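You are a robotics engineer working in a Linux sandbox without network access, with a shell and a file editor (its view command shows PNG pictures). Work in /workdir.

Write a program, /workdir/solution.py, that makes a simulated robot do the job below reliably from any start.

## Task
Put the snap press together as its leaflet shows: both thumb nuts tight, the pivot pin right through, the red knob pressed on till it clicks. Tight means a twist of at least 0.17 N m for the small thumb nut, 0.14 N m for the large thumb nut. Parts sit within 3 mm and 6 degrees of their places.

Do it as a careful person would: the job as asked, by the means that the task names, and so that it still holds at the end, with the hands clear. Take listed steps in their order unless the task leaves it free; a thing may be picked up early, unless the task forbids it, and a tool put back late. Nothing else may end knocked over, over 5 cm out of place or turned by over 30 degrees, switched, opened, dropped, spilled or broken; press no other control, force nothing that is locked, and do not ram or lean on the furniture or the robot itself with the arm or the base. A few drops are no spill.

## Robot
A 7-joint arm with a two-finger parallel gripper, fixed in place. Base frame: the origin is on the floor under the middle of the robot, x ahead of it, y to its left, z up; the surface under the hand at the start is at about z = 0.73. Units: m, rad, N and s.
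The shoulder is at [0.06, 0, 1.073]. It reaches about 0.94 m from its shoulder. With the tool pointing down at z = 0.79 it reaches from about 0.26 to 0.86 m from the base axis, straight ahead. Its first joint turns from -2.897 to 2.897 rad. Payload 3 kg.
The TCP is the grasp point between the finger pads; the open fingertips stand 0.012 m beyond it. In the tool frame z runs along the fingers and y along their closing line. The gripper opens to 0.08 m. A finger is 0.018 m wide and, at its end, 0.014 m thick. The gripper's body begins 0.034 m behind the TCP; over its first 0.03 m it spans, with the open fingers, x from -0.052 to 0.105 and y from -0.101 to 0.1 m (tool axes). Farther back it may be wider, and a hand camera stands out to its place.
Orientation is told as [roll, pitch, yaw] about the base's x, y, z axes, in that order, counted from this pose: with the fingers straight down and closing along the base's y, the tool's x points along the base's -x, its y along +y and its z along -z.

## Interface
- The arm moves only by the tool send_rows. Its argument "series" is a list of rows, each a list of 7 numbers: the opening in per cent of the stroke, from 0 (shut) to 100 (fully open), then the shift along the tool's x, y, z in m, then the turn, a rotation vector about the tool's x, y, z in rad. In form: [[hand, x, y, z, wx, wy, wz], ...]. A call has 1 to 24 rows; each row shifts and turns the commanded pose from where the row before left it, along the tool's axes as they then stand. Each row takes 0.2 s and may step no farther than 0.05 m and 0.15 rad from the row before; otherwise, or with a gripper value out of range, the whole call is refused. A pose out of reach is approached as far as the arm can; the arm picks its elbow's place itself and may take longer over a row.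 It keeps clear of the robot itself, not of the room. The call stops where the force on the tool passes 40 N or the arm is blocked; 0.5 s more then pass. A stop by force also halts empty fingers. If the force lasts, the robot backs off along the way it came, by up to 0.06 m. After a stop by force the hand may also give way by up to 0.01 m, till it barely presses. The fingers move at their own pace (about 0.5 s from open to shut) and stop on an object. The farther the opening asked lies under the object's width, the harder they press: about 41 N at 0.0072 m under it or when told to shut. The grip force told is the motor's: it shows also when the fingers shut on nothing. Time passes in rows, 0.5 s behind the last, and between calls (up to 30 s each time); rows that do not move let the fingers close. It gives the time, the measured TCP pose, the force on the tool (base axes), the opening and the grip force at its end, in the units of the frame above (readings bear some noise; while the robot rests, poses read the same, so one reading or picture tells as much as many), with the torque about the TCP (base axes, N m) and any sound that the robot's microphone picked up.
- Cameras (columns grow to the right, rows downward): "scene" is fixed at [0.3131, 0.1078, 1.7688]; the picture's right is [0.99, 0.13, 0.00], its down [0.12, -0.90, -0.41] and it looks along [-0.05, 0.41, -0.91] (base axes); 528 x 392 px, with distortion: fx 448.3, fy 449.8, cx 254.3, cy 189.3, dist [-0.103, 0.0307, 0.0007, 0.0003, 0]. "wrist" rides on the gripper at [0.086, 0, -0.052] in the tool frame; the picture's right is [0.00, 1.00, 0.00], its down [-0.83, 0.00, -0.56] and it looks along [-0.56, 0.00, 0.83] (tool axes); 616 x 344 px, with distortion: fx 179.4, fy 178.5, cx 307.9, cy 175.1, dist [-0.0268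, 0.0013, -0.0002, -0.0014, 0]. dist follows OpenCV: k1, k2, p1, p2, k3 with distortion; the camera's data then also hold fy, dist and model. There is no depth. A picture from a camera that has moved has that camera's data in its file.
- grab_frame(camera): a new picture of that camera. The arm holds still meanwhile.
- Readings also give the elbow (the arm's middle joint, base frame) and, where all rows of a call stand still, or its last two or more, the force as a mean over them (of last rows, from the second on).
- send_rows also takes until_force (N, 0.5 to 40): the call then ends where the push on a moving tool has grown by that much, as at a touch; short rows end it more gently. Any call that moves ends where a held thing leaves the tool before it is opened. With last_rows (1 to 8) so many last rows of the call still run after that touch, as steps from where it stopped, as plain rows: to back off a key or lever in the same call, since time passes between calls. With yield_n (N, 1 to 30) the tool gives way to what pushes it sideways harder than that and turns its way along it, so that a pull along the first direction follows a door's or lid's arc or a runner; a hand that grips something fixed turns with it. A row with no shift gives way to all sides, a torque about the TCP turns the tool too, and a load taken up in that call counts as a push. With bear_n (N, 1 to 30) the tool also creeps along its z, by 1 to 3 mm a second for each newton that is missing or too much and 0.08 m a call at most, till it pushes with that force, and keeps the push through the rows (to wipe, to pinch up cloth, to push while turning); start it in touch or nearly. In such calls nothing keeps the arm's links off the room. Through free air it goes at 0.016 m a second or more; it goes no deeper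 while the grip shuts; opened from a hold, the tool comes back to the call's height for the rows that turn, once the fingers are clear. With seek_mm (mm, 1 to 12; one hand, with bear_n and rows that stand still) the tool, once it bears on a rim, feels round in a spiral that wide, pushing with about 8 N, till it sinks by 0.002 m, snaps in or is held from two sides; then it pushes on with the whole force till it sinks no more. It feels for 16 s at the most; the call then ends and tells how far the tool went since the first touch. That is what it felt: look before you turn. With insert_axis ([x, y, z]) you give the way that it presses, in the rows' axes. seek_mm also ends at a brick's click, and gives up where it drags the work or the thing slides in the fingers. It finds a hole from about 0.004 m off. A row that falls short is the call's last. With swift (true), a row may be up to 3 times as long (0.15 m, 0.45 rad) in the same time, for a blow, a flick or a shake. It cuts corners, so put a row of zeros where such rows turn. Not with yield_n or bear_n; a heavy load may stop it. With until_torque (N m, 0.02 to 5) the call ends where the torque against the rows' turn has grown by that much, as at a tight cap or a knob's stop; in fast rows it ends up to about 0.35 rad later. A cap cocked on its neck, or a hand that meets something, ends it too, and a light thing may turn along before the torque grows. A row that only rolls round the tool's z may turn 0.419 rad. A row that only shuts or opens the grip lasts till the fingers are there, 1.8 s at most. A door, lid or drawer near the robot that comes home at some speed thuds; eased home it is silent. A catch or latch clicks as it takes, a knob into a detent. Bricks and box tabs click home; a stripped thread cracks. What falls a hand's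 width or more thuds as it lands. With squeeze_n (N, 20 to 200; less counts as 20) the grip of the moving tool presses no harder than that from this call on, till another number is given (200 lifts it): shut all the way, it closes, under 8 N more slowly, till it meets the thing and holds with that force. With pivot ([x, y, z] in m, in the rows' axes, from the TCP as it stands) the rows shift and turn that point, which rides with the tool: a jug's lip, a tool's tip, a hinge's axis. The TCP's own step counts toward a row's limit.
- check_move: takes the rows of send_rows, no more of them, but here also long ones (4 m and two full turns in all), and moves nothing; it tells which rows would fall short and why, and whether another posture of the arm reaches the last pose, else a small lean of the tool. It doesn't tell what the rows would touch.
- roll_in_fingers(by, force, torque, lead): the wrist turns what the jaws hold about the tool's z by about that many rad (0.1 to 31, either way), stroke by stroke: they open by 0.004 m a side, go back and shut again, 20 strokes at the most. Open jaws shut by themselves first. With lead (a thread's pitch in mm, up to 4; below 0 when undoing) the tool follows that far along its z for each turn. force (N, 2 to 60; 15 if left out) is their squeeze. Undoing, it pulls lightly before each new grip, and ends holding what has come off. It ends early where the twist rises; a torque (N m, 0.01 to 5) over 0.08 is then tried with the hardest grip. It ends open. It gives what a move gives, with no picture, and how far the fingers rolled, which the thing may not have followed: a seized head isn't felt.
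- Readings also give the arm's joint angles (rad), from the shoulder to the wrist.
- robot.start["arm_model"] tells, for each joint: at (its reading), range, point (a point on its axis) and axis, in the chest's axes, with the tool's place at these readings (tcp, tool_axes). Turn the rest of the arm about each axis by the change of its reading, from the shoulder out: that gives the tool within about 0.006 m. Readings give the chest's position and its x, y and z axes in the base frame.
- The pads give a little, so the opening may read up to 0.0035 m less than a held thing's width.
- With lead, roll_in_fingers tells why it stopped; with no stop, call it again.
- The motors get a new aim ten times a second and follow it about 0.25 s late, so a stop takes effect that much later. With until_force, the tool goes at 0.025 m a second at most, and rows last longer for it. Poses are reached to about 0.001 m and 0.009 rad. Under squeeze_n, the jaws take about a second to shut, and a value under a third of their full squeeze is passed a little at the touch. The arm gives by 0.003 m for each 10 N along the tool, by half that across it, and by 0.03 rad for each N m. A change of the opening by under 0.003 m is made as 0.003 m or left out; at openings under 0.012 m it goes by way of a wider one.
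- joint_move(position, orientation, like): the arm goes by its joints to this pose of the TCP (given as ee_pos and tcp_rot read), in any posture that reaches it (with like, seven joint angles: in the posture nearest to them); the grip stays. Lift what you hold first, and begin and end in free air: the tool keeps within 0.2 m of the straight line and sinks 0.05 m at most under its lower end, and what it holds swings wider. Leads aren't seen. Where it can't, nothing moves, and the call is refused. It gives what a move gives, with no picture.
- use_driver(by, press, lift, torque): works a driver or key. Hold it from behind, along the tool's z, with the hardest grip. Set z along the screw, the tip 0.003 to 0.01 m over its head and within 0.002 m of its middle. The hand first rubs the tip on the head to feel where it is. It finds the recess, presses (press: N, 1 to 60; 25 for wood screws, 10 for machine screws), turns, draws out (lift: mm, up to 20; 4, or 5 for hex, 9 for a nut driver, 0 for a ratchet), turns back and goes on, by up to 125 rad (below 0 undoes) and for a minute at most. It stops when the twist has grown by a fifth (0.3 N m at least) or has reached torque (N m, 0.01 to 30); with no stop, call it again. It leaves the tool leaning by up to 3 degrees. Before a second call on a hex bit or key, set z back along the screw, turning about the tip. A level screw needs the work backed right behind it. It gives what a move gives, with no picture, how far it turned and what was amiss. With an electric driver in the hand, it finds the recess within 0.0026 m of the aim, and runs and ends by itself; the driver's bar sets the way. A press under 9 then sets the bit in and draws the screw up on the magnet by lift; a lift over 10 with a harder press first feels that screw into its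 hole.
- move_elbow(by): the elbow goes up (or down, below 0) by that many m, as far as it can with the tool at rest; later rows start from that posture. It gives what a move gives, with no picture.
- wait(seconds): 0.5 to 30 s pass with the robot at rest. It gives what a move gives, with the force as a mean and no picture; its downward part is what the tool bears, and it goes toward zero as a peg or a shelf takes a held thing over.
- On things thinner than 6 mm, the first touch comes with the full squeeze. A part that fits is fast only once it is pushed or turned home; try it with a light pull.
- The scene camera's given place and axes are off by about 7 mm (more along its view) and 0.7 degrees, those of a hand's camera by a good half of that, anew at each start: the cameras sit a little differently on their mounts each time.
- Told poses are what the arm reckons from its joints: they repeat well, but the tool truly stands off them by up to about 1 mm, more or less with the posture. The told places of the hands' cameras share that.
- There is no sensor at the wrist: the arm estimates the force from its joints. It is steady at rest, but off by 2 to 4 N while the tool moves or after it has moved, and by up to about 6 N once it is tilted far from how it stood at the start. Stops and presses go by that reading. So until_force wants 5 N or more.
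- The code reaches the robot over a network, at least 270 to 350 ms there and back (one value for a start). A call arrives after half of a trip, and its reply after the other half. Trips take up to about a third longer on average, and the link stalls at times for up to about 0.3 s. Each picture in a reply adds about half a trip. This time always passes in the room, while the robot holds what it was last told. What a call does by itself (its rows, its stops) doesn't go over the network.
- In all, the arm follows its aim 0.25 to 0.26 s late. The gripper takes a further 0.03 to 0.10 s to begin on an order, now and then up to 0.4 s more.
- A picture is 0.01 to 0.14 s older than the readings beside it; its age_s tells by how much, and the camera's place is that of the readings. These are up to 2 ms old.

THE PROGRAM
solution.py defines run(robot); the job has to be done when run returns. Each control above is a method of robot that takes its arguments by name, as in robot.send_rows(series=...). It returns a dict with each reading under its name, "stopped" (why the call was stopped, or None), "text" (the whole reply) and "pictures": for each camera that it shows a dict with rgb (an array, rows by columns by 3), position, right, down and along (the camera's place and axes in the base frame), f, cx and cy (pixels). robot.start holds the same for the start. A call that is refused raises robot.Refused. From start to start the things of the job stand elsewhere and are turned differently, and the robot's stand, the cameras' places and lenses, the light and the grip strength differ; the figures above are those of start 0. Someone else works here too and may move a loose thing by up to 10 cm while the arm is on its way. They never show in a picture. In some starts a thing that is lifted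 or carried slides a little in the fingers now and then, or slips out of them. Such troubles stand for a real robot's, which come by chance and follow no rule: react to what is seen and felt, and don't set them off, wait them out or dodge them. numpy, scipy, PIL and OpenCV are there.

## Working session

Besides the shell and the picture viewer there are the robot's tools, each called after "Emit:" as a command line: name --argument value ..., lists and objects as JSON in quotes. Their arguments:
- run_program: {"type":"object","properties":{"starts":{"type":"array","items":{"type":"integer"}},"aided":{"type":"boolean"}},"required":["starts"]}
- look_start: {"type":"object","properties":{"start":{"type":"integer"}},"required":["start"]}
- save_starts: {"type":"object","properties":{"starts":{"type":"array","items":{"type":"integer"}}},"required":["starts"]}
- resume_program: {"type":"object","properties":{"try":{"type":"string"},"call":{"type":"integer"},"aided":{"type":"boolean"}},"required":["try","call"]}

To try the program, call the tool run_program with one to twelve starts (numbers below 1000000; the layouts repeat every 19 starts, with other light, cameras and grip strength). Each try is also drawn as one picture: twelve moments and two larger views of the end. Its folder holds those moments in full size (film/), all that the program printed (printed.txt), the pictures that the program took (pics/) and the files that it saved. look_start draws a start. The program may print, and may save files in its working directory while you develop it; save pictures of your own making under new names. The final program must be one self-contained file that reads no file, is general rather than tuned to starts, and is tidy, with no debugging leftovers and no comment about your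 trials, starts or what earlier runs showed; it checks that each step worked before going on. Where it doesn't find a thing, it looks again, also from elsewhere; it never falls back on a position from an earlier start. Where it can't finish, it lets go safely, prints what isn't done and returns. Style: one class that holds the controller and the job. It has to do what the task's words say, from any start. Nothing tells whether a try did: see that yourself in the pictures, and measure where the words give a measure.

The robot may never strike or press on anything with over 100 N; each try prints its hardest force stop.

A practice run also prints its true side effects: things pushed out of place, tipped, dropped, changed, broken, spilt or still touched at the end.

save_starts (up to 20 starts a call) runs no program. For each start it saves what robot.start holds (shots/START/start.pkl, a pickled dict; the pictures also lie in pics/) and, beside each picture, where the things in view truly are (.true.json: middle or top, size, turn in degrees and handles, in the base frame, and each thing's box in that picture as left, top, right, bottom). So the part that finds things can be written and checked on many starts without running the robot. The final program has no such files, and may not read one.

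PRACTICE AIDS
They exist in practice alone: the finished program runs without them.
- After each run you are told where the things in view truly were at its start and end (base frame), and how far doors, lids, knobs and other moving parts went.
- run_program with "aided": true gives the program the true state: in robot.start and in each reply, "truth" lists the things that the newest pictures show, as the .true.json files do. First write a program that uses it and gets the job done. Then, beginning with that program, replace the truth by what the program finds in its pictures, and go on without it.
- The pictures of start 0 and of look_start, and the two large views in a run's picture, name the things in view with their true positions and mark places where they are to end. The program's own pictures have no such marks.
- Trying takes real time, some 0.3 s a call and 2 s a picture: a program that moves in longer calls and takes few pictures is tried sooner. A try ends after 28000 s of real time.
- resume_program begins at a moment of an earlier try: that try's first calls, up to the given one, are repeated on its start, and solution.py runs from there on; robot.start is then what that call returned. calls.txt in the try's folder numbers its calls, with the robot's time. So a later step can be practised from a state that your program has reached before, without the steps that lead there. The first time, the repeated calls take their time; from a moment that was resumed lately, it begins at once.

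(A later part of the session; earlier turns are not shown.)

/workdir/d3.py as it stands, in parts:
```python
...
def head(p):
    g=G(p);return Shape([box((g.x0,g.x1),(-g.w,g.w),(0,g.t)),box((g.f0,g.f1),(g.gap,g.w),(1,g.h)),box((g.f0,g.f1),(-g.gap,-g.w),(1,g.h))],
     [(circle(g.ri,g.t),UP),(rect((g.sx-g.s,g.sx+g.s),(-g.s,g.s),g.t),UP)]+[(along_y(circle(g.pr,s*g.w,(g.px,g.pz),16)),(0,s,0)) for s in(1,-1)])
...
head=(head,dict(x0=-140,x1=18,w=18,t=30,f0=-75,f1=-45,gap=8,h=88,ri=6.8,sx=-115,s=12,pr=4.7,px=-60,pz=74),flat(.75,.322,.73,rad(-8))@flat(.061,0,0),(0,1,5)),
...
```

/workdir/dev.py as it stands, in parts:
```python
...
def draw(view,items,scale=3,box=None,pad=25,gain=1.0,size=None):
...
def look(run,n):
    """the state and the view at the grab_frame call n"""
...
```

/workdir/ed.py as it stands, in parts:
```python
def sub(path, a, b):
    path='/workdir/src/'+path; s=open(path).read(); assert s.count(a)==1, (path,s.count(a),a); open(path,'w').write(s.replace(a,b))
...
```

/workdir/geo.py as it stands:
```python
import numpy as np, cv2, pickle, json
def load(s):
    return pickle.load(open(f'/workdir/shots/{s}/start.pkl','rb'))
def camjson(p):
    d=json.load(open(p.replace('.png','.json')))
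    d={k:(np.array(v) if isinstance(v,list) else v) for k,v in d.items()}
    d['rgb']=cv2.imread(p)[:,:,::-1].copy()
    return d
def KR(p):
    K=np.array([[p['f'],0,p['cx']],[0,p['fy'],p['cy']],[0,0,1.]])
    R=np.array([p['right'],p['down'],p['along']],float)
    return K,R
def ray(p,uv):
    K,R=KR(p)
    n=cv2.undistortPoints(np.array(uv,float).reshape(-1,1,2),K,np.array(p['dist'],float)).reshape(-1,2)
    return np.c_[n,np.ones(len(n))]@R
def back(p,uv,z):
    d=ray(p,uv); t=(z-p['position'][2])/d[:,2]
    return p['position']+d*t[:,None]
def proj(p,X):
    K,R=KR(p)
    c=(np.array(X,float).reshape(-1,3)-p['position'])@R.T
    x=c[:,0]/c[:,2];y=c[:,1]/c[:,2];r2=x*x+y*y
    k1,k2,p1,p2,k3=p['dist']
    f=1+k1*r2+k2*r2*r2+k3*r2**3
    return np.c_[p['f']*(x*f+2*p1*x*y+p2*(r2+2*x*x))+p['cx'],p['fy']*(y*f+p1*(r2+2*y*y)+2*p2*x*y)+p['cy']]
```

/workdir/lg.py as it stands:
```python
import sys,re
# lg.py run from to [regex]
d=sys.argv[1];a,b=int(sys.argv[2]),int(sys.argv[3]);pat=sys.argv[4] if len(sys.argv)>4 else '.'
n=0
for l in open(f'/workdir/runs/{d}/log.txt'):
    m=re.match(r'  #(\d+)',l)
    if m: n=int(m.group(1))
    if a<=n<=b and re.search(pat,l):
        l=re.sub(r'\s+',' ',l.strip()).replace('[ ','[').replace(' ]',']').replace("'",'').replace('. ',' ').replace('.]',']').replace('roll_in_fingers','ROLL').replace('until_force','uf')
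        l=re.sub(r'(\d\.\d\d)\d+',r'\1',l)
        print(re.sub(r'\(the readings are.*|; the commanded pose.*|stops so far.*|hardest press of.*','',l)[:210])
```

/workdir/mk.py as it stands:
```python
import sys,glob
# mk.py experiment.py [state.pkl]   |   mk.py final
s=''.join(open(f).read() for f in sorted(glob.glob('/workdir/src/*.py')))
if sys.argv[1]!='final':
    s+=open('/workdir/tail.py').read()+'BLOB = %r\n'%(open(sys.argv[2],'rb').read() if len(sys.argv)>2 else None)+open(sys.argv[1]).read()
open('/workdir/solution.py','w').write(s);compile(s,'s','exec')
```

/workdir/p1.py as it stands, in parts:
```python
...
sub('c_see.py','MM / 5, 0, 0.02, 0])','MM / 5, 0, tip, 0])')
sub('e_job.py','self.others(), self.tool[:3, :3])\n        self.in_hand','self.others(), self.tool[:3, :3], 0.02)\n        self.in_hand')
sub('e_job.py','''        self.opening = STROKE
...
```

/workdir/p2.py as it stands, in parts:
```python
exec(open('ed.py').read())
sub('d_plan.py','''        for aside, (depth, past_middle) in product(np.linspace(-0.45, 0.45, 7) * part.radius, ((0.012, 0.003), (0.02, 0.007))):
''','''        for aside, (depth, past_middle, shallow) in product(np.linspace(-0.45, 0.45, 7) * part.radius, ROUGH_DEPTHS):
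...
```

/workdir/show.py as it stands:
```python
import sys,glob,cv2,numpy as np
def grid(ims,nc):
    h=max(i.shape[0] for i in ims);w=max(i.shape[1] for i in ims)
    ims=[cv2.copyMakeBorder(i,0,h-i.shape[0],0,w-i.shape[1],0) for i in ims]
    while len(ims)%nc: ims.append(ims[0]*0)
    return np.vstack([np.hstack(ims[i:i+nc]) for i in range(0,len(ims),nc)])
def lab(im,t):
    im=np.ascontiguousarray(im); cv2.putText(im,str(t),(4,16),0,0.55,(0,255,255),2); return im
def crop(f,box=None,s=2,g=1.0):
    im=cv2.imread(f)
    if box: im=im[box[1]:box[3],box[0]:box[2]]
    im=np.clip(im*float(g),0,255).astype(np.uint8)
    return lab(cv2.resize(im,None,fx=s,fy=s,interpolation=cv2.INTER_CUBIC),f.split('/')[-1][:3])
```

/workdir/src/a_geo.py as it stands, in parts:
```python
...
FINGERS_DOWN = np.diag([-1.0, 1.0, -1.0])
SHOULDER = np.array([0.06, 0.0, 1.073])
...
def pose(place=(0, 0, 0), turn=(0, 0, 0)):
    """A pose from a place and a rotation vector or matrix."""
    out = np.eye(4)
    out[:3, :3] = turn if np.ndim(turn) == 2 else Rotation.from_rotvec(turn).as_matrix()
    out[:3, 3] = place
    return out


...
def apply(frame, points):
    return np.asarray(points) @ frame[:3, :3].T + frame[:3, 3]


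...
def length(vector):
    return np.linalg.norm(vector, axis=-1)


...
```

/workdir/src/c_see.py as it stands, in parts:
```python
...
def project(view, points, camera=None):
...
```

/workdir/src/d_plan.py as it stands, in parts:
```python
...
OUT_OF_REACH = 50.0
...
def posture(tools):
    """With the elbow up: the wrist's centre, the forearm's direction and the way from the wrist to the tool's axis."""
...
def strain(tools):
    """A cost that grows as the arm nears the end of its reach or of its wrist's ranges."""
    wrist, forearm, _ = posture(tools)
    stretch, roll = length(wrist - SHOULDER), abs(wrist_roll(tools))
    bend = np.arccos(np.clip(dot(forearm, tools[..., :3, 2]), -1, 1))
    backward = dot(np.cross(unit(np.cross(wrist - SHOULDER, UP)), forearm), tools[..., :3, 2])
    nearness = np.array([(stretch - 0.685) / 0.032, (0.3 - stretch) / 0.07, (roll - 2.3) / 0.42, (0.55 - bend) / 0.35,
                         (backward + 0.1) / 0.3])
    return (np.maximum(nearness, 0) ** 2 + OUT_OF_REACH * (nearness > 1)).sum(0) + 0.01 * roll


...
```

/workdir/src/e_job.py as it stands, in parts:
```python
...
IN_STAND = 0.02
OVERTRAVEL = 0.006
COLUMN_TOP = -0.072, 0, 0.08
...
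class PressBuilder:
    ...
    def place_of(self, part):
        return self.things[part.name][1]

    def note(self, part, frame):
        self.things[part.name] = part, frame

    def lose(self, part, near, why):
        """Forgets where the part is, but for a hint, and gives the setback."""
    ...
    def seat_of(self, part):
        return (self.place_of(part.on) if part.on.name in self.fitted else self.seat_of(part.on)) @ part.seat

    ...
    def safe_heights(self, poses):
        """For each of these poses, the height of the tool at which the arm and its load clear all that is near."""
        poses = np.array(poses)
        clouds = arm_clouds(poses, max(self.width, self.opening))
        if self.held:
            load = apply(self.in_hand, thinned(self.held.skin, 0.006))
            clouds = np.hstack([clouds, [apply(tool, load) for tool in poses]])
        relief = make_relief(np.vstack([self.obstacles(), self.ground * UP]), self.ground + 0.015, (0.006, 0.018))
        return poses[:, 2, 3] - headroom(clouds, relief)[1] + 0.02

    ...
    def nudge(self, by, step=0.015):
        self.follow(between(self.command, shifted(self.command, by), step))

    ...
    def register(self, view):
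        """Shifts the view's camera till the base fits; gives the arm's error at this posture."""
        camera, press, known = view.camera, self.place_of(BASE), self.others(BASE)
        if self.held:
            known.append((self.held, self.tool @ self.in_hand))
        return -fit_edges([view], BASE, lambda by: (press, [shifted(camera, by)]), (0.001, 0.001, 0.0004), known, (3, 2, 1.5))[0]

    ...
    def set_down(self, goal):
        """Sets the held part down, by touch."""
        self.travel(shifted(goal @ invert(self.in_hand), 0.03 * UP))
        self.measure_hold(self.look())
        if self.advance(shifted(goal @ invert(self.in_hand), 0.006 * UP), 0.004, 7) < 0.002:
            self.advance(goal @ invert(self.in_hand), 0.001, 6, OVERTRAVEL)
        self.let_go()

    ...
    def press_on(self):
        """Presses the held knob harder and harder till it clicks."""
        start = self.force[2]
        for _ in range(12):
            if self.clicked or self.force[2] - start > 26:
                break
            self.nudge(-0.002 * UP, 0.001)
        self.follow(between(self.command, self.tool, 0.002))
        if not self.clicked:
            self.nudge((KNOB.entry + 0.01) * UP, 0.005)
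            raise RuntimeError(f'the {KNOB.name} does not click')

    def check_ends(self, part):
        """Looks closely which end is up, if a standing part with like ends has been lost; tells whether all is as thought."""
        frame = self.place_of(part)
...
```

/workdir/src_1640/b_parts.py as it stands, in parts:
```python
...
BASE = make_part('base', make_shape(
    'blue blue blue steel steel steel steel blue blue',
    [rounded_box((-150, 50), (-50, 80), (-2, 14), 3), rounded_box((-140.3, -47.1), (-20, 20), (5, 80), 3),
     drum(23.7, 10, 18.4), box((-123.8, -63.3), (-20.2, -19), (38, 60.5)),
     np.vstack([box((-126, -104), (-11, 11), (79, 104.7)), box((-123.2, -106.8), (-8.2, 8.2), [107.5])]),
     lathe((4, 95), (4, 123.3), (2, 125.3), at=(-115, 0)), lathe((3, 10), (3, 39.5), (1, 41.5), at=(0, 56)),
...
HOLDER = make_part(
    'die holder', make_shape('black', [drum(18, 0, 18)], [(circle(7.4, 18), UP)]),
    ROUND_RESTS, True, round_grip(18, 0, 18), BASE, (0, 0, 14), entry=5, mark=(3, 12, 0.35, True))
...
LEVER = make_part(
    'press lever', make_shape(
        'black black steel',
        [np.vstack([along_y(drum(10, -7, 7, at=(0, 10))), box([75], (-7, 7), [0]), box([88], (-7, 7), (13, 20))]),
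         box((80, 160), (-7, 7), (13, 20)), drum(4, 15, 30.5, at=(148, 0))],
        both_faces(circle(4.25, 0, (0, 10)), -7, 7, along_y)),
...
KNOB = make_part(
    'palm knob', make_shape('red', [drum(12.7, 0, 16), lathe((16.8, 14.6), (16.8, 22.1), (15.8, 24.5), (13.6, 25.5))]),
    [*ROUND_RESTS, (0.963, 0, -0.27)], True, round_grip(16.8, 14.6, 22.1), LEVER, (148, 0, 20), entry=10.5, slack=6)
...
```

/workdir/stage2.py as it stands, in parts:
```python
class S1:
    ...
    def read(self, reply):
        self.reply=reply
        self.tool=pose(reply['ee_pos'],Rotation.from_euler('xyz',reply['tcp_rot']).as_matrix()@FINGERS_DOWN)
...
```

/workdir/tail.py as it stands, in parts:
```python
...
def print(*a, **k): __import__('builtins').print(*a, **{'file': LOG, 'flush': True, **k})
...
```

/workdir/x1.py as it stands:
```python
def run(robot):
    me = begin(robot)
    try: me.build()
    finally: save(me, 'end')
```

```bash
cd /workdir && python3 sm.py 025 'tighten|SEEK|M-?[0-9]' | cut -c1-260 | grep -v '^fit return spring #[3-5].*!!' | head -70
```

```text
--- 025_start40
fit die holder #48 t116: a-1.3 a0.7 M-0.04,0.08,0.43 a-0.1 i-0.1(.83,.98)
fit lower die #70 t150: a-0.8 M-0.02,0.05,-0.97 a-0.2 i0.0(.85,.94)
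fit small thumb nut #115 t228: a-0.6 a-0.2 a5.9 M0.,0.11,5.98 i6.0(.90,.94)
tighten small thumb nut #138 t266: M-0.01,0.09,5.99 i6.0(.86,.93) a0.2 i3.1(.93,.98) a0.1 i1.1(.87,.98) a0.7 a0.3 t t T t T t t t t t t t T T i0.1(.83,.94)
fit large thumb nut #251 t532: a-0.2 a8.0 M0.09,-0.19,7.57 i7.6(.89,.98)
tighten large thumb nut #274 t576: M0.09,-0.19,7.63 i7.6(.86,.98) a0.7 M0.02,0.01,5.37 i5.4(.85,.95) a-0.3 i3.4(.83,.95) a-0.3 i1.6(.88,.94) a-0.4 a0.5 T T T T i0.2(.83,.98)
fit return spring #332 t761: a0.6 a-1.6 M-0.68,0.73,-1.68 i-1.7(.72,.95)
fit pivot pin #402 t882: a0.1 a0.5 a-1.5 M-1.13,-1.01,-3.44 i3.4(.93,.97)
press_on  #449 t971: M0.04,0.03,8.86 !! !!
--- 025_start41
fit lower die #54 t123: a-1.0 a0.3 M-0.01,-0.09,2. i2.0(.87,.95)
fit hem guide #75 t155: a-0.4 M-0.08,0.08,0.16 a0.0 i-0.1(.88,.99)
fit small thumb nut #96 t192: a-0.2 a6.4 M0.05,-0.16,6.19 i6.2(.82,.88)
tighten small thumb nut #119 t231: M0.05,-0.16,6.2 i6.2(.85,.88) a-0.1 i3.3(.85,.97) a0.5 i1.1(.87,.97) a0.7 a0.9 T T T T i0.4(.86,.94)
fit large thumb nut #192 t428: a0.7 a0.2 a7.7 M-0.18,-0.19,7.96 i8.0(.84,.95)
tighten large thumb nut #215 t468: M-0.18,-0.17,7.91 i7.9(.82,.96) a0.7 M-0.06,0.03,4.82 i4.8(.94,.96) a0.0 i2.7(.87,.96) a0.1 i0.7(.87,.95) a-0.1 a-0.7 t t t T t t i0.7(.78,.98) a0.0 a-0.1 T T T T i0.6(.83,.98)
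--- 025_start42
fit small thumb nut #116 t242: a-0.0 a-0.3 a5.8 M-0.,-0.02,6.13 i6.1(.84,.88)
tighten small thumb nut #138 t279: M0.,-0.02,6.12 i6.1(.78,.89) a0.3 i3.3(.89,.98) a1.0 i1.1(.82,.98) a0.4 a0.7 T t t T t t t t t t t t t t t i0.2(.81,.91) a0.5 a0.5 t t t t T t i0.2(.79,.90) a0.0 a-0.2 t T t T t t t t t t T T i0.1(.79,.91)
fit large thumb nut #365 t814: a-0.2 a0.3 a7.8 M0.3,-0.13,7.67 i7.7(.89,.96)
tighten large thumb nut #387 t852: M0.29,-0.13,7.69 i7.7(.83,.96) a-0.0 M0.03,-0.02,5.47 i5.5(.90,.94) a-0.2 M0.03,-0.07,3.54 i3.5(.91,.94) a0.3 i1.4(.87,.94) a0.4 a0.1 T T T T i0.2(.78,.97)
fit press lever #493 t1131: a-0.1 M0.02,-0.01,2.63 a-0.1 a0.5 i-0.5(.84,.99)
fit pivot pin #516 t1170: a-0.9 a-0.2 a-0.1 M-0.76,-2.07,-3.17 i3.2(.80,.97)
--- 025_start46
fit lower die #71 t150: a-0.1 M0.07,0.19,-0.8 a0.9 i0.1(.86,.95)
fit small thumb nut #114 t227: a-0.6 a6.5 M-0.03,0.04,6.13 i6.1(.83,.88)
tighten small thumb nut #135 t261: M-0.08,0.04,6.27 i6.3(.85,.89) a0.3 i3.1(.88,.98) a-0.2 i1.1(.89,.97) a0.1 a0.2 T T T T i0.2(.89,.94)
fit press head #184 t410: a0.6 a-0.3 M0.45,0.22,-0.97 a22.4 a0.7 SEEK a0.9 i0.0(.63,.90)
fit large thumb nut #213 t460: a-0.3 a16.9 a1.0 SEEK a1.0 M0.,0.55,7.69 i7.7(.84,.97)
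tighten large thumb nut #241 t507: M-0.01,0.54,7.73 i7.7(.87,.97) a-0.2 M0.09,0.09,5.91 i5.9(.93,.94) a-0.2 i3.7(.93,.95) a0.5 i1.8(.91,.93) a0.5 a0.5 T T T T i-0.7(.82,.99)
fit pivot pin #368 t812: a-0.7 a-0.2 a-2.1 M-0.95,-0.7,-2.67 i2.7(.93,.96)
press_on  #412 t895: M-1.32,-1.74,-1.58 i-1.6(.79,.98)
--- 025_start47
fit die holder #32 t70: a-0.2 a4.6 a0.9 SEEK M0.2,-0.01,-1.32 a1.1 a4.5 M-0.19,0.03,0.71 a0.8 SEEK a0.3 a3.3 a1.0 SEEK M-0.05,0.01,-0.14 a1.0 i-0.1(.70,.98)
fit small thumb nut #133 t276: a0.2 a6.2 M0.05,0.17,6.24 i6.2(.82,.92)
tighten small thumb nut #154 t309: M0.1,0.17,5.98 i6.0(.85,.93) a-0.2 M-0.11,-0.1,3.76 i3.8(.81,.98) a0.5 i1.5(.80,.97) a-0.0 a-0.2 T T T T i0.2(.77,.93)
fit large thumb nut #229 t494: a0.2 a7.6 M0.11,-0.08,7.29 i7.3(.88,.97)
tighten large thumb nut #252 t532: M0.1,-0.12,7.26 i7.3(.82,.97) a-0.6 M0.01,0.01,5.01 i5.0(.82,.96) a-0.0 i2.7(.81,.95) a0.2 i1.0(.89,.95) a1.0 a0.4 t t t t t t i0.2(.79,.98) a0.4 a0.5 T T T T i0.2(.77,.97)
fit pivot pin #412 t889: a-0.5 a-0.1 M-0.8,-1.18,-3.18 i3.2(.84,.97)
--- 025_start52
fit small thumb nut #116 t231: a-0.1 a6.0 M-0.01,-0.09,6.27 i6.3(.84,.88)
tighten small thumb nut #137 t265: M0.,-0.09,6.29 i6.3(.78,.88) a0.1 i3.3(.91,.98) a0.4 i1.1(.84,.98) a0.3 a0.4 T T T T i0.2(.84,.92)
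fit large thumb nut #208 t442: a-0.0 a8.0 M-0.1,0.03,7.19 i7.2(.88,.97)
tighten large thumb nut #229 t477: M-0.1,-0.01,7.2 i7.2(.88,.96) a-0.0 M-0.04,0.07,5.58 i5.6(.93,.94) a0.2 i3.8(.89,.95) a-0.0 i1.6(.88,.95) a0.2 a0.3 T T T T i-0.1(.86,.97)
fit return spring #288 t661: a-0.8 a0.2 M0.68,0.23,7.2 a-5.7 a-5.8 a-5.8 !!
recover  #409 t865: M-0.24,-0.14,-2.18 a-0.4 a-1.2
--- 025_start54
fit die holder #33 t79: a-0.4 M-0.12,0.13,-0.02 a0.6 i0.0(.74,.98)
fit small thumb nut #98 t204: a-0.1 a6.1 M-0.,-0.08,5.99 i6.0(.86,.90)
tighten small thumb nut #119 t240: M-0.,-0.08,6.01 i6.0(.85,.89) a0.6 i3.2(.93,.98) a0.4 i1.0(.84,.97) a0.3 a0.7 T T T T i-0.0(.86,.93)
fit large thumb nut #191 t423: a1.0 a-0.5 a8.2 M-0.23,0.23,8.47 i8.5(.87,.97)
tighten large thumb nut #213 t459: M-0.21,0.25,8.45 i8.4(.88,.97) a0.1 M0.11,0.14,5.44 i5.4(.86,.95) a-0.1 i3.5(.86,.95) a0.3 i1.6(.89,.95) a0.2 a0.4 T T T T i0.0(.79,.99)
fit return spring #272 t650: a-0.3 M-0.,-0.27,-1.31 M-0.01,0.09,0.17 a-0.1 i0.1(.62,.98)
recover  #302 t702: M-1.08,1.58,-0.36 i-0.4(.73,.94)
fit press ram #319 t734: a-0.3 M-0.27,-0.02,0.72 a-0.7 M0.73,-0.58,-1.08 i-1.1(.90,.90)
fit pivot pin #393 t914: a-0.5 a0.2 a-1.0 M-0.99,-0.81,-2.68 i2.7(.93,.97)
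fit palm knob #420 t968: a-0.6 M-0.1,0.37,-1. a-0.4
press_on  #437 t997: M1.46,-2.63,-0.6 i-0.6(.80,.99)
--- 025_start55
park die holder #49 t120: a1.0 a-0.4 a1.2 a0.0 M-0.04,0.13,0.08 a0.2 i-0.0(.77,.98)
fit hem guide #109 t224: a-0.8 a0.2 M-0.19,0.26,1.02 a6.4 !! !!
fit small thumb nut #179 t354: a0.2 a-0.4 a5.8 M0.02,-0.07,5.47 i5.5(.83,.98)
tighten small thumb nut #206 t409: M0.02,-0.09,5.5 i5.5(.83,.98) a0.1 i3.2(.87,.98) a0.4 i1.2(.85,.98) a0.8 a0.5 T T t T T i0.2(.80,.90)
fit large thumb nut #282 t626: a-0.5 a8.0 M0.1,-0.09,7.29 i7.3(.86,.97)
tighten large thumb nut #304 t663: M0.1,-0.09,7.3 i7.3(.85,.97) a0.2 M0.02,-0.01,5.43 i5.4(.92,.94) a0.5 i3.2(.89,.95) a0.3 i1.4(.87,.94) a0.3 a0.2 T T T T i0.3(.78,.98)
fit return spring #363 t872: a0.1 M-0.,-0.35,-1.59 a0.2 i0.1(.62,.98)
fit press lever #432 t1000: a-0.8 M-0.17,0.19,3.54 a-1.6 a0.0 i0.4(.82,.98)
fit pivot pin #456 t1042: a0.3 M0.67,0.3,-0.53 a-0.1 M-0.95,0.13,-3.59 i3.6(.88,.75)
fit palm knob #482 t1094: a-0.5 M-0.3,0.03,-0.26 a0.4
```

```bash
cd /workdir && for s in 40 42 46 47 54 55 56 57; do echo "-- $s"; awk '/^== fit press lever/{f=1} f' runs/025_start$s/log.txt | grep -E '^== (fit|push|press)|(refit|fit) press lever|refit palm knob' | sed -E 's/.*-> \[ *([-0-9.]+) +([-0-9.]+) +([-0-9.]+) *\]\[ *([-0-9.]+) +([-0-9.]+) +([-0-9.]+) *\].*/(y\2 yaw\6)/; s/== (fit |push_through |press_on)//; s/state.*//' | tr '\n' ' ' | cut -c1-700; echo; done
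```

```text
-- 40
press lever  (y-186.03 yaw57.4) (y-186.53 yaw57.4) (y0.83 yaw-0.2) (y0.15 yaw0.3) (y-0.37 yaw0.3) (y0.72 yaw0.1) pivot pin  pivot pin  palm knob  (y1.41 yaw150.2) (y-0.04 yaw0.9) (y2.92 yaw151.1) (y0.61 yaw0.7)    (y1.01 yaw150.6) palm knob  

-- 42
press lever  (y18.66 yaw-86.4) (y18.63 yaw-86.4) (y-0.14 yaw0.2) (y-0.29 yaw0.2) (y-0.41 yaw-0.) pivot pin  pivot pin  palm knob  (y1.26 yaw-44.8) (y0.58 yaw0.1) (y1.56 yaw-44.9) (y0.54 yaw0.2)    (y1.38 yaw-45.) 

-- 46
press lever  (y-100.81 yaw-94.7) (y-100.39 yaw-94.6) (y0.13 yaw-0.3) (y-0.3 yaw0.2) (y-0.62 yaw0.2) pivot pin  pivot pin  palm knob  (y-0.11 yaw165.) (y-0.05 yaw0.2) (y0.74 yaw165.3) (y0.77 yaw-0.1)    (y1.35 yaw164.8) 

-- 47
press lever  (y-87.79 yaw91.6) (y-87.81 yaw91.6) (y0.64 yaw-0.1) (y1.08 yaw0.4) (y0.35 yaw0.2) pivot pin  pivot pin  palm knob  (y0.18 yaw-165.1) (y0.03 yaw0.2) (y1.21 yaw-164.7) (y0.58 yaw0.1)    (y0.89 yaw-164.7) 

-- 54
press lever  (y121.64 yaw1.9) (y121.63 yaw1.9) (y-243.53 yaw121.5) (y-254.74 yaw111.2) (y-254.55 yaw111.2) (y-0.73 yaw0.4) (y0.34 yaw-0.2) (y0.12 yaw0.2) pivot pin  pivot pin  palm knob  (y-0.06 yaw105.) (y-0.1 yaw0.8) (y2.16 yaw105.9) (y0.2 yaw0.7)    (y2.71 yaw105.6) 

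-- 55
press lever  (y-206.3 yaw-135.1) (y-206.32 yaw-135.1) (y0.72 yaw0.) (y0.61 yaw0.5) (y-0.17 yaw0.4) pivot pin  pivot pin  palm knob  (y0.62 yaw-179.8) (y0.54 yaw0.2) (y1.36 yaw-179.7) (y-0.1 yaw0.4)    (y1.79 yaw-179.7) 

-- 56
press lever  (y-148.17 yaw50.5) (y-148.13 yaw50.6) (y0.85 yaw-0.) (y1.2 yaw0.5) (y0.39 yaw0.4) pivot pin  pivot pin  palm knob  (y2.19 yaw150.2) (y0.32 yaw0.3) (y2.51 yaw150.2) (y0.76 yaw0.3)    (y1.87 yaw150.6) 

-- 57
press lever  (y-189.38 yaw141.6) (y-189.53 yaw141.5) (y0.28 yaw0.4) (y0.93 yaw0.4) (y1.17 yaw0.1) pivot pin  pivot pin  palm knob  (y1.48 yaw90.2) (y0.31 yaw0.4) (y1.97 yaw90.5) (y0.29 yaw0.4)    (y2.33 yaw90.4) 
```

```bash
cd /workdir && cat > t34.py <<'E'
exec(open('dev.py').read())
for run in sorted(glob.glob('runs/02[45]_*')):
    J=np.loadtxt(run+'/joints.txt')
    T=np.array([pose(j[1:4],Rotation.from_euler('xyz',j[4:7]).as_matrix()@FINGERS_DOWN) for j in J])
    st=length(posture(T)[0]-SHOULDER)
    bad=J[:,14]>0
    print(run[5:],'max stretch',st.max().round(4),'min q4',J[:,10].min(),'oor',[(int(J[i,0]),st[i].round(4),J[i,7:14].round(2).tolist()) for i in np.where(bad)[0][:2]])
E
python3 t34.py | cut -c1-260; python3 lg.py 025_start55 107 127 'plan|#' | cut -c1-150 | head -14
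```

```text
024_start29 max stretch 0.7135 min q4 0.714 oor []
024_start30 max stretch 0.6901 min q4 1.042 oor []
024_start31 max stretch 0.6499 min q4 1.351 oor []
024_start32 max stretch 0.7016 min q4 0.915 oor []
024_start33 max stretch 0.7136 min q4 0.703 oor []
024_start34 max stretch 0.6973 min q4 0.949 oor []
024_start35 max stretch 0.6923 min q4 0.974 oor []
024_start36 max stretch 0.7156 min q4 0.672 oor []
024_start37 max stretch 0.6846 min q4 1.094 oor []
024_start38 max stretch 0.6933 min q4 0.969 oor []
025_start40 max stretch 0.6284 min q4 1.487 oor []
025_start41 max stretch 0.7148 min q4 0.709 oor []
025_start42 max stretch 0.7139 min q4 0.698 oor []
025_start46 max stretch 0.6455 min q4 1.372 oor []
025_start47 max stretch 0.6758 min q4 1.164 oor []
025_start52 max stretch 0.7127 min q4 0.712 oor []
025_start54 max stretch 0.7033 min q4 0.888 oor []
025_start55 max stretch 0.7193 min q4 0.4 oor [(130, np.float64(0.719), [0.75, 1.49, 0.01, 0.4, -0.02, 1.3, -0.02])]
025_start56 max stretch 0.6982 min q4 0.958 oor []
025_start57 max stretch 0.6919 min q4 0.988 oor []
#107 t224 3 p=[0.04 0.8 80.45] F=[-0.6 -2 -0.7] Tz=-0.28 w=23.1/0
plan hem guide: cost 2.43 w30 hold [-0 2 18] goal [0 56 14][-0 -0 -0] lean 0 heading 0 (0.1s)
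#110 t231 21 p=[-316.98 -73.22 57.03] F=[1.6 -0.7 0.2] Tz=-0.24 w=39.9/0
#113 t234 1 p=[-318.13 -71.66 42.53] F=[0.1 -0.8 -1.3] Tz=-0.26 w=39.9/0
#114 t236 7 {uf: 7} p=[-317.09 -72.01 16.83] F=[2.4 -0.3 1.3] Tz=-0.13 w=39.9/0
#117 t239 1 {uf: 7} p=[-317.37 -70.74 17.33] F=[2.1 -0.8 0.5] Tz=-0.16 w=39.9/0
#118 t240 3 p=[-317.3 -70.81 17.13] F=[2.2 -0.9 0.5] Tz=-0.16 w=29.4/22
#119 t242 3 p=[-317.27 -70.95 47.33] F=[1.5 -2.2 -0.6] Tz=-0.33 w=29.4/22
#120 t247 22 p=[0.33 57.65 84.86] F=[1 -1.1 -0.6] Tz=-0.03 w=29.4/22
#123 t251 2 p=[-0.54 58.08 65.96] F=[1 -1.3 -0.5] Tz=-0.11 w=29.4/22
#126 t254 1 p=[-0.12 57.23 62.46] F=[0.6 -1.1 -0.3] Tz=-0.07 w=29.4/22
#127 t258 19 {uf: 8} p=[-0.49 57.59 38.36] F=[1.3 6.7 -2] Tz=-0.14 w=29.4/22 stopped in row 16: TOUCH
```

```bash
cd /workdir && cat > p3.py <<'E'
exec(open('ed.py').read())
sub('d_plan.py','''    nearness = np.array([(stretch - 0.685) / 0.032, (0.3 - stretch) / 0.07, (roll - 2.3) / 0.42, (0.55 - bend) / 0.35,
                         (backward + 0.1) / 0.3])
    return (np.maximum(nearness, 0) ** 2 + OUT_OF_REACH * (nearness > 1)).sum(0) + 0.01 * roll''',
'''    nearness = np.maximum([(stretch - 0.685) / 0.032, (0.3 - stretch) / 0.07, (roll - 2.3) / 0.42, (0.55 - bend) / 0.35,
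                           (backward + 0.1) / 0.3], 0)
    return np.where(nearness > 1, OUT_OF_REACH, nearness ** 2 + 2 * nearness ** 8).sum(0) + 0.01 * roll''')
sub('e_job.py','OVERTRAVEL = 0.006','OVERTRAVEL = 0.012')
sub('e_job.py','''        """Presses the held knob harder and harder till it clicks."""''','''        """Presses the held knob harder and harder till it clicks, then eases the lever back up, straight over the head."""''')
sub('e_job.py','''            raise RuntimeError(f'the {KNOB.name} does not click')
''','''            raise RuntimeError(f'the {KNOB.name} does not click')
        self.note(LEVER, self.seat_of(LEVER))
        self.nudge((self.seat_of(KNOB) - self.command @ self.in_hand)[:3, 3], 0.002)
''')
sub('e_job.py','''        if self.held:
            self.set_down(self.origin)
        else:
''','''        if part := self.held:
            self.set_down(self.origin)
            self.lose(part, apply(self.origin, part.middle), 'has been put back')
        else:
''')
E
python3 p3.py; (python3 t32.py 0.08 0 > v/b0.txt &  python3 t32.py 0.08 1 > v/b1.txt; wait); cat v/b0.txt v/b1.txt | sort -n | cut -c1-230; python3 lg.py 025_start47 40 68 | cut -c1-150 | head -50
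```

```text
0 025_start57 ROOM ram 8.7 ROOM knob 0.8 hol:0.4 die:0.5 gui:1.1 nut:0.2 hea:0.0 nut:0.8 spr:0.1 ram:5.5 lev:0.3 pin:2.2 kno:0.4
1 021_start1 hol:0.3 die:1.1 gui:3.2 nut:0.4 hea:0.6 nut:0.5 spr:0.0 ram:0.2 lev:0.3 pin:2.1 kno:0.4
2 025_start40 ROOM pin 2.4 hol:0.5 die:1.6 gui:1.7 nut:0.6 hea:0.0 nut:1.7 spr:0.4 ram:0.2 lev:0.1 pin:2.5 kno:0.5
3 025_start41 hol:0.3 die:0.5 gui:2.8 nut:0.9 hea:5.9 nut:0.7 spr:2.2 ram:0.2 lev:0.1 pin:2.2 kno:0.1
4 025_start42 ROOM ram 0.1 hol:0.6 die:4.6 gui:3.4 nut:0.8 hea:0.0 nut:0.5 spr:0.7 ram:0.2 lev:0.6 pin:2.2 kno:0.8
5 021_start5 hol:0.5 die:0.8 gui:3.1 nut:0.5 hea:0.3 nut:0.6 spr:0.2 ram:0.2 lev:0.2 pin:2.2 kno:0.4
6 021_start6 ROOM knob 0.4 hol:0.8 die:0.6 gui:3.9 nut:0.7 hea:0.4 nut:0.5 spr:0.1 ram:0.3 lev:0.1 pin:2.2 kno:0.2
7 021_start7 hol:0.6 die:1.0 gui:1.0 nut:0.5 hea:0.9 nut:0.5 spr:0.2 ram:0.2 lev:0.6 pin:2.1 kno:0.2
8 025_start46 ROOM pin 1.7 hol:0.9 die:0.5 gui:3.1 nut:0.2 hea:0.1 nut:0.5 spr:0.0 ram:0.2 lev:0.1 pin:2.1 kno:0.1
9 025_start47 hol:1.1 die:1.2 gui:1.6 nut:0.8 hea:0.0 nut:0.7 spr:2.1 ram:0.3 lev:2.3 pin:2.2 kno:0.8
10 024_start29 ROOM knob 0.3 hol:0.4 die:0.8 gui:1.0 nut:0.5 hea:0.1 nut:0.6 spr:1.6 ram:0.2 lev:0.1 pin:2.4 kno:0.2
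11 024_start30 hol:0.6 die:0.9 gui:1.0 nut:0.5 hea:0.0 nut:0.5 spr:0.1 ram:0.5 lev:0.0 pin:2.1 kno:0.4
12 024_start31 ROOM knob 0.7 hol:0.6 die:0.9 gui:1.1 nut:0.3 hea:0.0 nut:0.6 spr:0.4 ram:0.2 lev:0.1 pin:2.2 kno:0.3
13 024_start32 hol:1.8 die:0.7 gui:1.8 nut:0.6 hea:0.0 nut:0.5 spr:0.3 ram:1.5 lev:0.0 pin:2.1 kno:0.1
14 025_start52 ROOM spring 1.8 hol:0.5 die:0.7 gui:3.5 nut:0.8 hea:0.0 nut:0.4 spr:0.1 ram:0.2 lev:0.1 pin:2.5 kno:0.1
15 024_start34 hol:0.5 die:1.7 gui:1.4 nut:0.5 hea:0.3 nut:0.5 spr:0.0 ram:0.2 lev:0.0 pin:2.1 kno:0.2
16 025_start54 hol:0.5 die:0.5 gui:4.2 nut:0.8 hea:0.0 nut:0.5 spr:0.0 ram:0.3 lev:[FETCH 5.9 w8 (20,20); direct 0.1 (5,7) 7s] pin:2.4 kno:0.1
17 025_start55 ROOM lever 2.7 hol:[park die holde 2.0 (20,20) tip0 z1.0; direct 0.5 (5,5) 5s] die:0.5 gui:2.8 nut:0.9 hea:0.1 nut:0.4 spr:0.0 ram:0.2 lev:0.1 pin:6.4 kno:0.1
18 025_start56 hol:0.6 die:0.7 gui:1.4 nut:0.8 hea:0.0 nut:0.4 spr:0.1 ram:0.2 lev:0.1 pin:2.2 kno:0.5
#40 t101 3 p=[-139.25 -89.1 19.41] F=[-1.2 -1.4 -0.3] Tz=0.08 w=35.2/38
#41 t102 3 p=[-139.5 -89.36 49.71] F=[1.2 0.3 -1.6] Tz=0.09 w=35.2/38
#42 t106 18 p=[-0.76 0.11 65.31] F=[0.1 -0.1 -1] Tz=0.35 w=35.2/38
refit die holder s=0.53 d=[-0.14 0.25 -0.15] r=[0 -0 0] -> [0.1 -0.29 44.65][0.1 0.2 -179.8] 0.2s
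register 0.69 [-0 -0.4 -0.3]
#45 t110 2 p=[-0.83 0.05 45.21] F=[-0.1 -1.1 0.3] Tz=0.18 w=35.2/38
refit die holder s=0.56 d=[-0.01 0.08 0.03] r=[-0 -0 -0] -> [-0.19 -0.12 24.62][0 0.2 -179.8] 0.2s
register 0.69 [-0.1 -0.2 -0.1]
#48 t113 1 p=[-1.22 0.26 42.91] F=[-0.7 -1 -1.4] Tz=0.24 w=35.2/38
#49 t115 7 {uf: 8} p=[-1.02 0.57 39.31] F=[-0.1 -0.2 -1.5] Tz=0.11 w=35.2/38 stopped in row 5: TOUCH
advance -> 4.6
refit die holder s=0.54 d=[0.07 -0.01 0.02] r=[0 0 0] -> [-0.51 0.3 18.4][0.4 -0.2 179.6] 0.1s
register 0.65 [-0.2 -0.4 -0]
#52 t118 6 {uf: 10} p=[-1.22 0.47 39.21] F=[-0.4 -0.9 0.2] Tz=0.08 w=35.2/38 stopped in row 4: TOUCH
advance -> 0.9
#53 t136 3 {bear_n: 12, seek_mm: 3, insert_axis: [-0.08, 0.00, 0.99]} p=[-0.82 -1.83 38.91] F=[1.1 1.7 5.7] Tz=0.23 w=34.8/37 the tool went since the 
refit die holder s=0.57 MOVED from 0.28 d=[0.2 -0.01 -1.32] r=[-0 1.4 0] -> [0.01 -2.02 19.32][1.3 0.2 -175.6] 0.1s
register 0.64 [-0.2 -0.3 -0.3]
#56 t139 7 {uf: 10} p=[-1.32 -1.93 39.01] F=[-0.9 2.2 1.6] Tz=0.18 w=34.8/37 stopped in row 5: TOUCH
advance -> 1.1
#57 t141 4 p=[-2.15 -2.97 57.9] F=[-0.9 -1 -1.8] Tz=-0.02 w=34.8/37
refit die holder s=0.54 d=[-0.09 -0.07 -0.04] r=[-0 -0 -0] -> [-1.16 -3.33 38.05][1.5 -0.4 -175.2] 0.2s
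register 0.64 [0 -0.3 -0.2]
#60 t144 1 p=[-1.73 -0.64 43.71] F=[-1.8 -2.1 -1.8] Tz=0.09 w=34.8/37
refit die holder s=0.52 d=[-0.02 -0.03 0.06] r=[0 -0 0] -> [-0.77 -0.84 24.38][-0.2 -0 179.8] 0.2s
register 0.67 [0.1 -0.2 -0.1]
#63 t147 1 p=[-1.12 -0.84 41.11] F=[-1 -1.6 -1.1] Tz=0.14 w=34.8/36
#64 t149 7 {uf: 8} p=[-0.02 -0.03 38.01] F=[-0.2 -0 2.1] Tz=0.06 w=34.8/36 stopped in row 5: TOUCH
advance -> 4.5
refit die holder s=0.67 MOVED from 0.58 d=[-0.19 0.03 0.71] r=[-0 1.2 -0] -> [0.27 -0.22 17.66][-1.6 -0.2 180] 0.2s
register 0.61 [0.1 -0.5 -0.1]
#67 t152 6 {uf: 10} p=[-0.42 -0.13 37.81] F=[-1.2 -1 1.5] Tz=0.16 w=34.8/37 stopped in row 5: TOUCH
advance -> 0.8
#68 t170 3 {bear_n: 12, seek_mm: 3, insert_axis: [-0.05, 0.00, 0.99]} p=[-0.82 -2.03 39.01] F=[4 3.7 4] Tz=0.04 w=34.8/37 the tool went since the firs
refit die holder s=0.53 d=[-0.13 -0.14 -0.58] r=[-0 0.1 -0] -> [-0.24 -2.01 19.24][2.8 0.4 -176.9] 0.2s
register 0.65 [-0.3 -0.4 -0.1]
```

```bash
cd /workdir && grep -E '^  #(53|68|8[0-9]) .*seek' runs/025_start47/log.txt | cut -c1-520;  python3 lg.py 025_start47 68 92 | cut -c1-150 | head -30; grep -E 'bundle' runs/025_start47/log.txt; cat > t35.py <<'E'
exec(open('dev.py').read())
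ims=[]
for n in (47,51):
    me,v=look('025_start47',n);me.register(v);F=me.tool@me.in_hand
    px=project(v,apply(F,[0,0,0])).astype(int);b=(px[0]-60,px[1]-55,px[0]+60,px[1]+55)
    ims+=[draw(v,[(HOLDER,F),(BASE,me.place_of(BASE))],box=b,scale=4,gain=1.5)]
cv2.imwrite('v/a.png',np.hstack(ims))
E
python3 t35.py
```

```text
  #53 t136 3 {'bear_n': 12, 'seek_mm': 3, 'insert_axis': [-0.08143343487196995, 0.002114920209052857, 0.9966765387012286]} p=[-0.82 -1.83 38.91] F=[1.1 1.7 5.7] Tz=0.23 w=34.8/37  the tool went since the first touch: [-0.0026, -0.0004, -0.0001]
  #68 t170 3 {'bear_n': 12, 'seek_mm': 3, 'insert_axis': [-0.05750258147795656, 0.002107274373083407, 0.9983431336560027]} p=[-0.82 -2.03 39.01] F=[4.  3.7 4. ] Tz=0.04 w=34.8/37  the tool went since the first touch: [-0.0021, 0.0, 0.0013]
  #83 t199 3 {'bear_n': 12, 'seek_mm': 3, 'insert_axis': [-0.03452750506147613, 0.002107274373083407, 0.9994015263090937]} p=[ 0.59  0.28 34.12] F=[-0.9 -1.8  1.2] Tz=0.06 w=34.8/37 stopped in row 3: it sank and bears again, or is held from two sides; the commanded pose is now the measured one the tool went since the first touch: [0.0003, -0.001, -0.0025]
#68 t170 3 {bear_n: 12, seek_mm: 3, insert_axis: [-0.05, 0.00, 0.99]} p=[-0.82 -2.03 39.01] F=[4 3.7 4] Tz=0.04 w=34.8/37 the tool went since the firs
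refit die holder s=0.53 d=[-0.13 -0.14 -0.58] r=[-0 0.1 -0] -> [-0.24 -2.01 19.24][2.8 0.4 -176.9] 0.2s
register 0.65 [-0.3 -0.4 -0.1]
#71 t173 7 {uf: 10} p=[-0.42 -1.13 38.31] F=[0.5 -0 0.4] Tz=0.04 w=34.8/36 stopped in row 4: TOUCH
advance -> 0.3
#72 t175 5 p=[-0.75 -1.77 58.61] F=[0.2 0.1 -0.9] Tz=0.00 w=34.8/37
refit die holder s=0.57 d=[-0.08 0.01 -0.05] r=[0 -0 0] -> [-0.24 -1.66 38.78][2.4 0.4 -176.9] 0.2s
register 0.70 [0.2 -0.2 -0.1]
#75 t178 1 p=[0.37 0.05 45.21] F=[0.3 -1 0.2] Tz=0.05 w=34.8/36
refit die holder s=0.55 d=[-0.03 0.05 0.07] r=[-0 0 -0] -> [0 -0.25 24.91][-0.1 -0.3 -179.8] 0.2s
register 0.67 [-0.3 -0.2 -0.3]
#78 t181 1 p=[0.48 -0.04 41.91] F=[0.4 -1.1 -2.1] Tz=-0.03 w=34.8/37
#79 t183 7 {uf: 8} p=[-0.11 0.37 36.81] F=[-1.5 -1 -0.1] Tz=0.06 w=34.8/36 stopped in row 6: TOUCH
advance -> 3.3
refit die holder s=0.57 d=[-0.02 0.05 -0.01] r=[-0 -0 -0] -> [-0.41 0.36 17.02][-0.5 0.3 -179.9] 0.2s
register 0.65 [-0.2 -0.2 -0.1]
#82 t186 6 {uf: 10} p=[-0.31 0.37 36.81] F=[-0 -0 1.3] Tz=-0.12 w=34.8/36 stopped in row 4: TOUCH
advance -> 1.0
#83 t199 3 {bear_n: 12, seek_mm: 3, insert_axis: [-0.03, 0.00, 0.99]} p=[0.59 0.28 34.12] F=[-0.9 -1.8 1.2] Tz=0.06 w=34.8/37 stopped in row 3: it san
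refit die holder s=0.54 MOVED from 0.41 d=[-0.05 0.01 -0.14] r=[-0 1.2 -0] -> [-0.52 0.07 14.49][-3 -0.2 -175.9] 0.2s
register 0.65 [-0.4 -0.4 -0.2]
#86 t202 4 {uf: 10} p=[0.59 0.38 34.12] F=[-0.7 -2.5 2.4] Tz=0.08 w=34.8/37 stopped in row 4: TOUCH
advance -> 1.0
#87 t204 3 p=[0.59 1.58 34.02] F=[-0.5 -1.3 1.1] Tz=0.06 w=45.9/0
#88 t206 3 p=[0.44 0.6 68.92] F=[-0.8 -1 1.1] Tz=-0.02 w=45.9/0
register 0.65 [-0.2 -0.2 -0.2]
refit die holder s=0.70 d=[-0.53 -0.33 -0.11] r=[-0 -0 0] -> [0.51 0.36 13.89][-0 0 -175.9] 0.2s
colour 0.98
seat die holder
inspect -> -0.1
    bundle 0.75 [-4.6 -8.8  0.  -2.1  1.6 -1.7  3.3  0.7  1.2 -9.1  3.7 -1.6]
    bundle 0.75 [ 1.7  2.1  0.  -2.1  1.5 58.4  3.3  0.7  1.2 -9.1  3.7 -1.7]
    bundle 0.75 [ 0.  -0.   0.  -2.1  1.5 -0.1  3.3  0.8  1.  -9.   3.7 -1.7]
```

View /workdir/v/a.png

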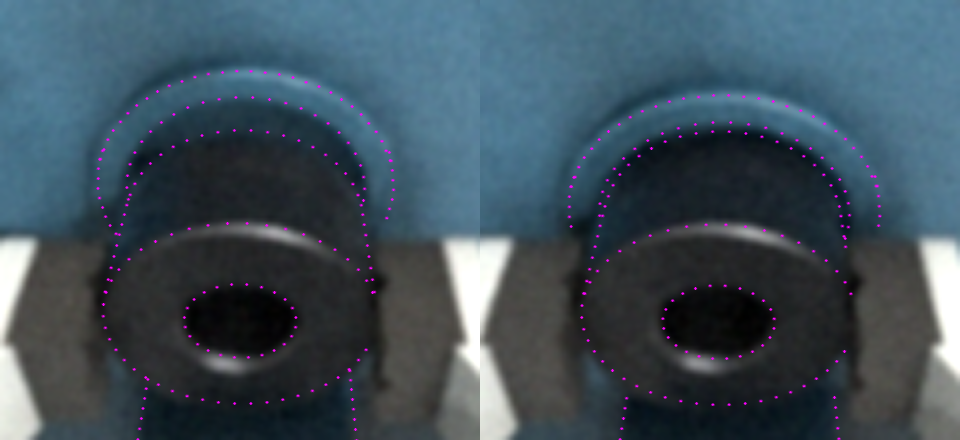

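```bash
cd /workdir && python3 mk.py x1.py
```

```text
(no output)
```

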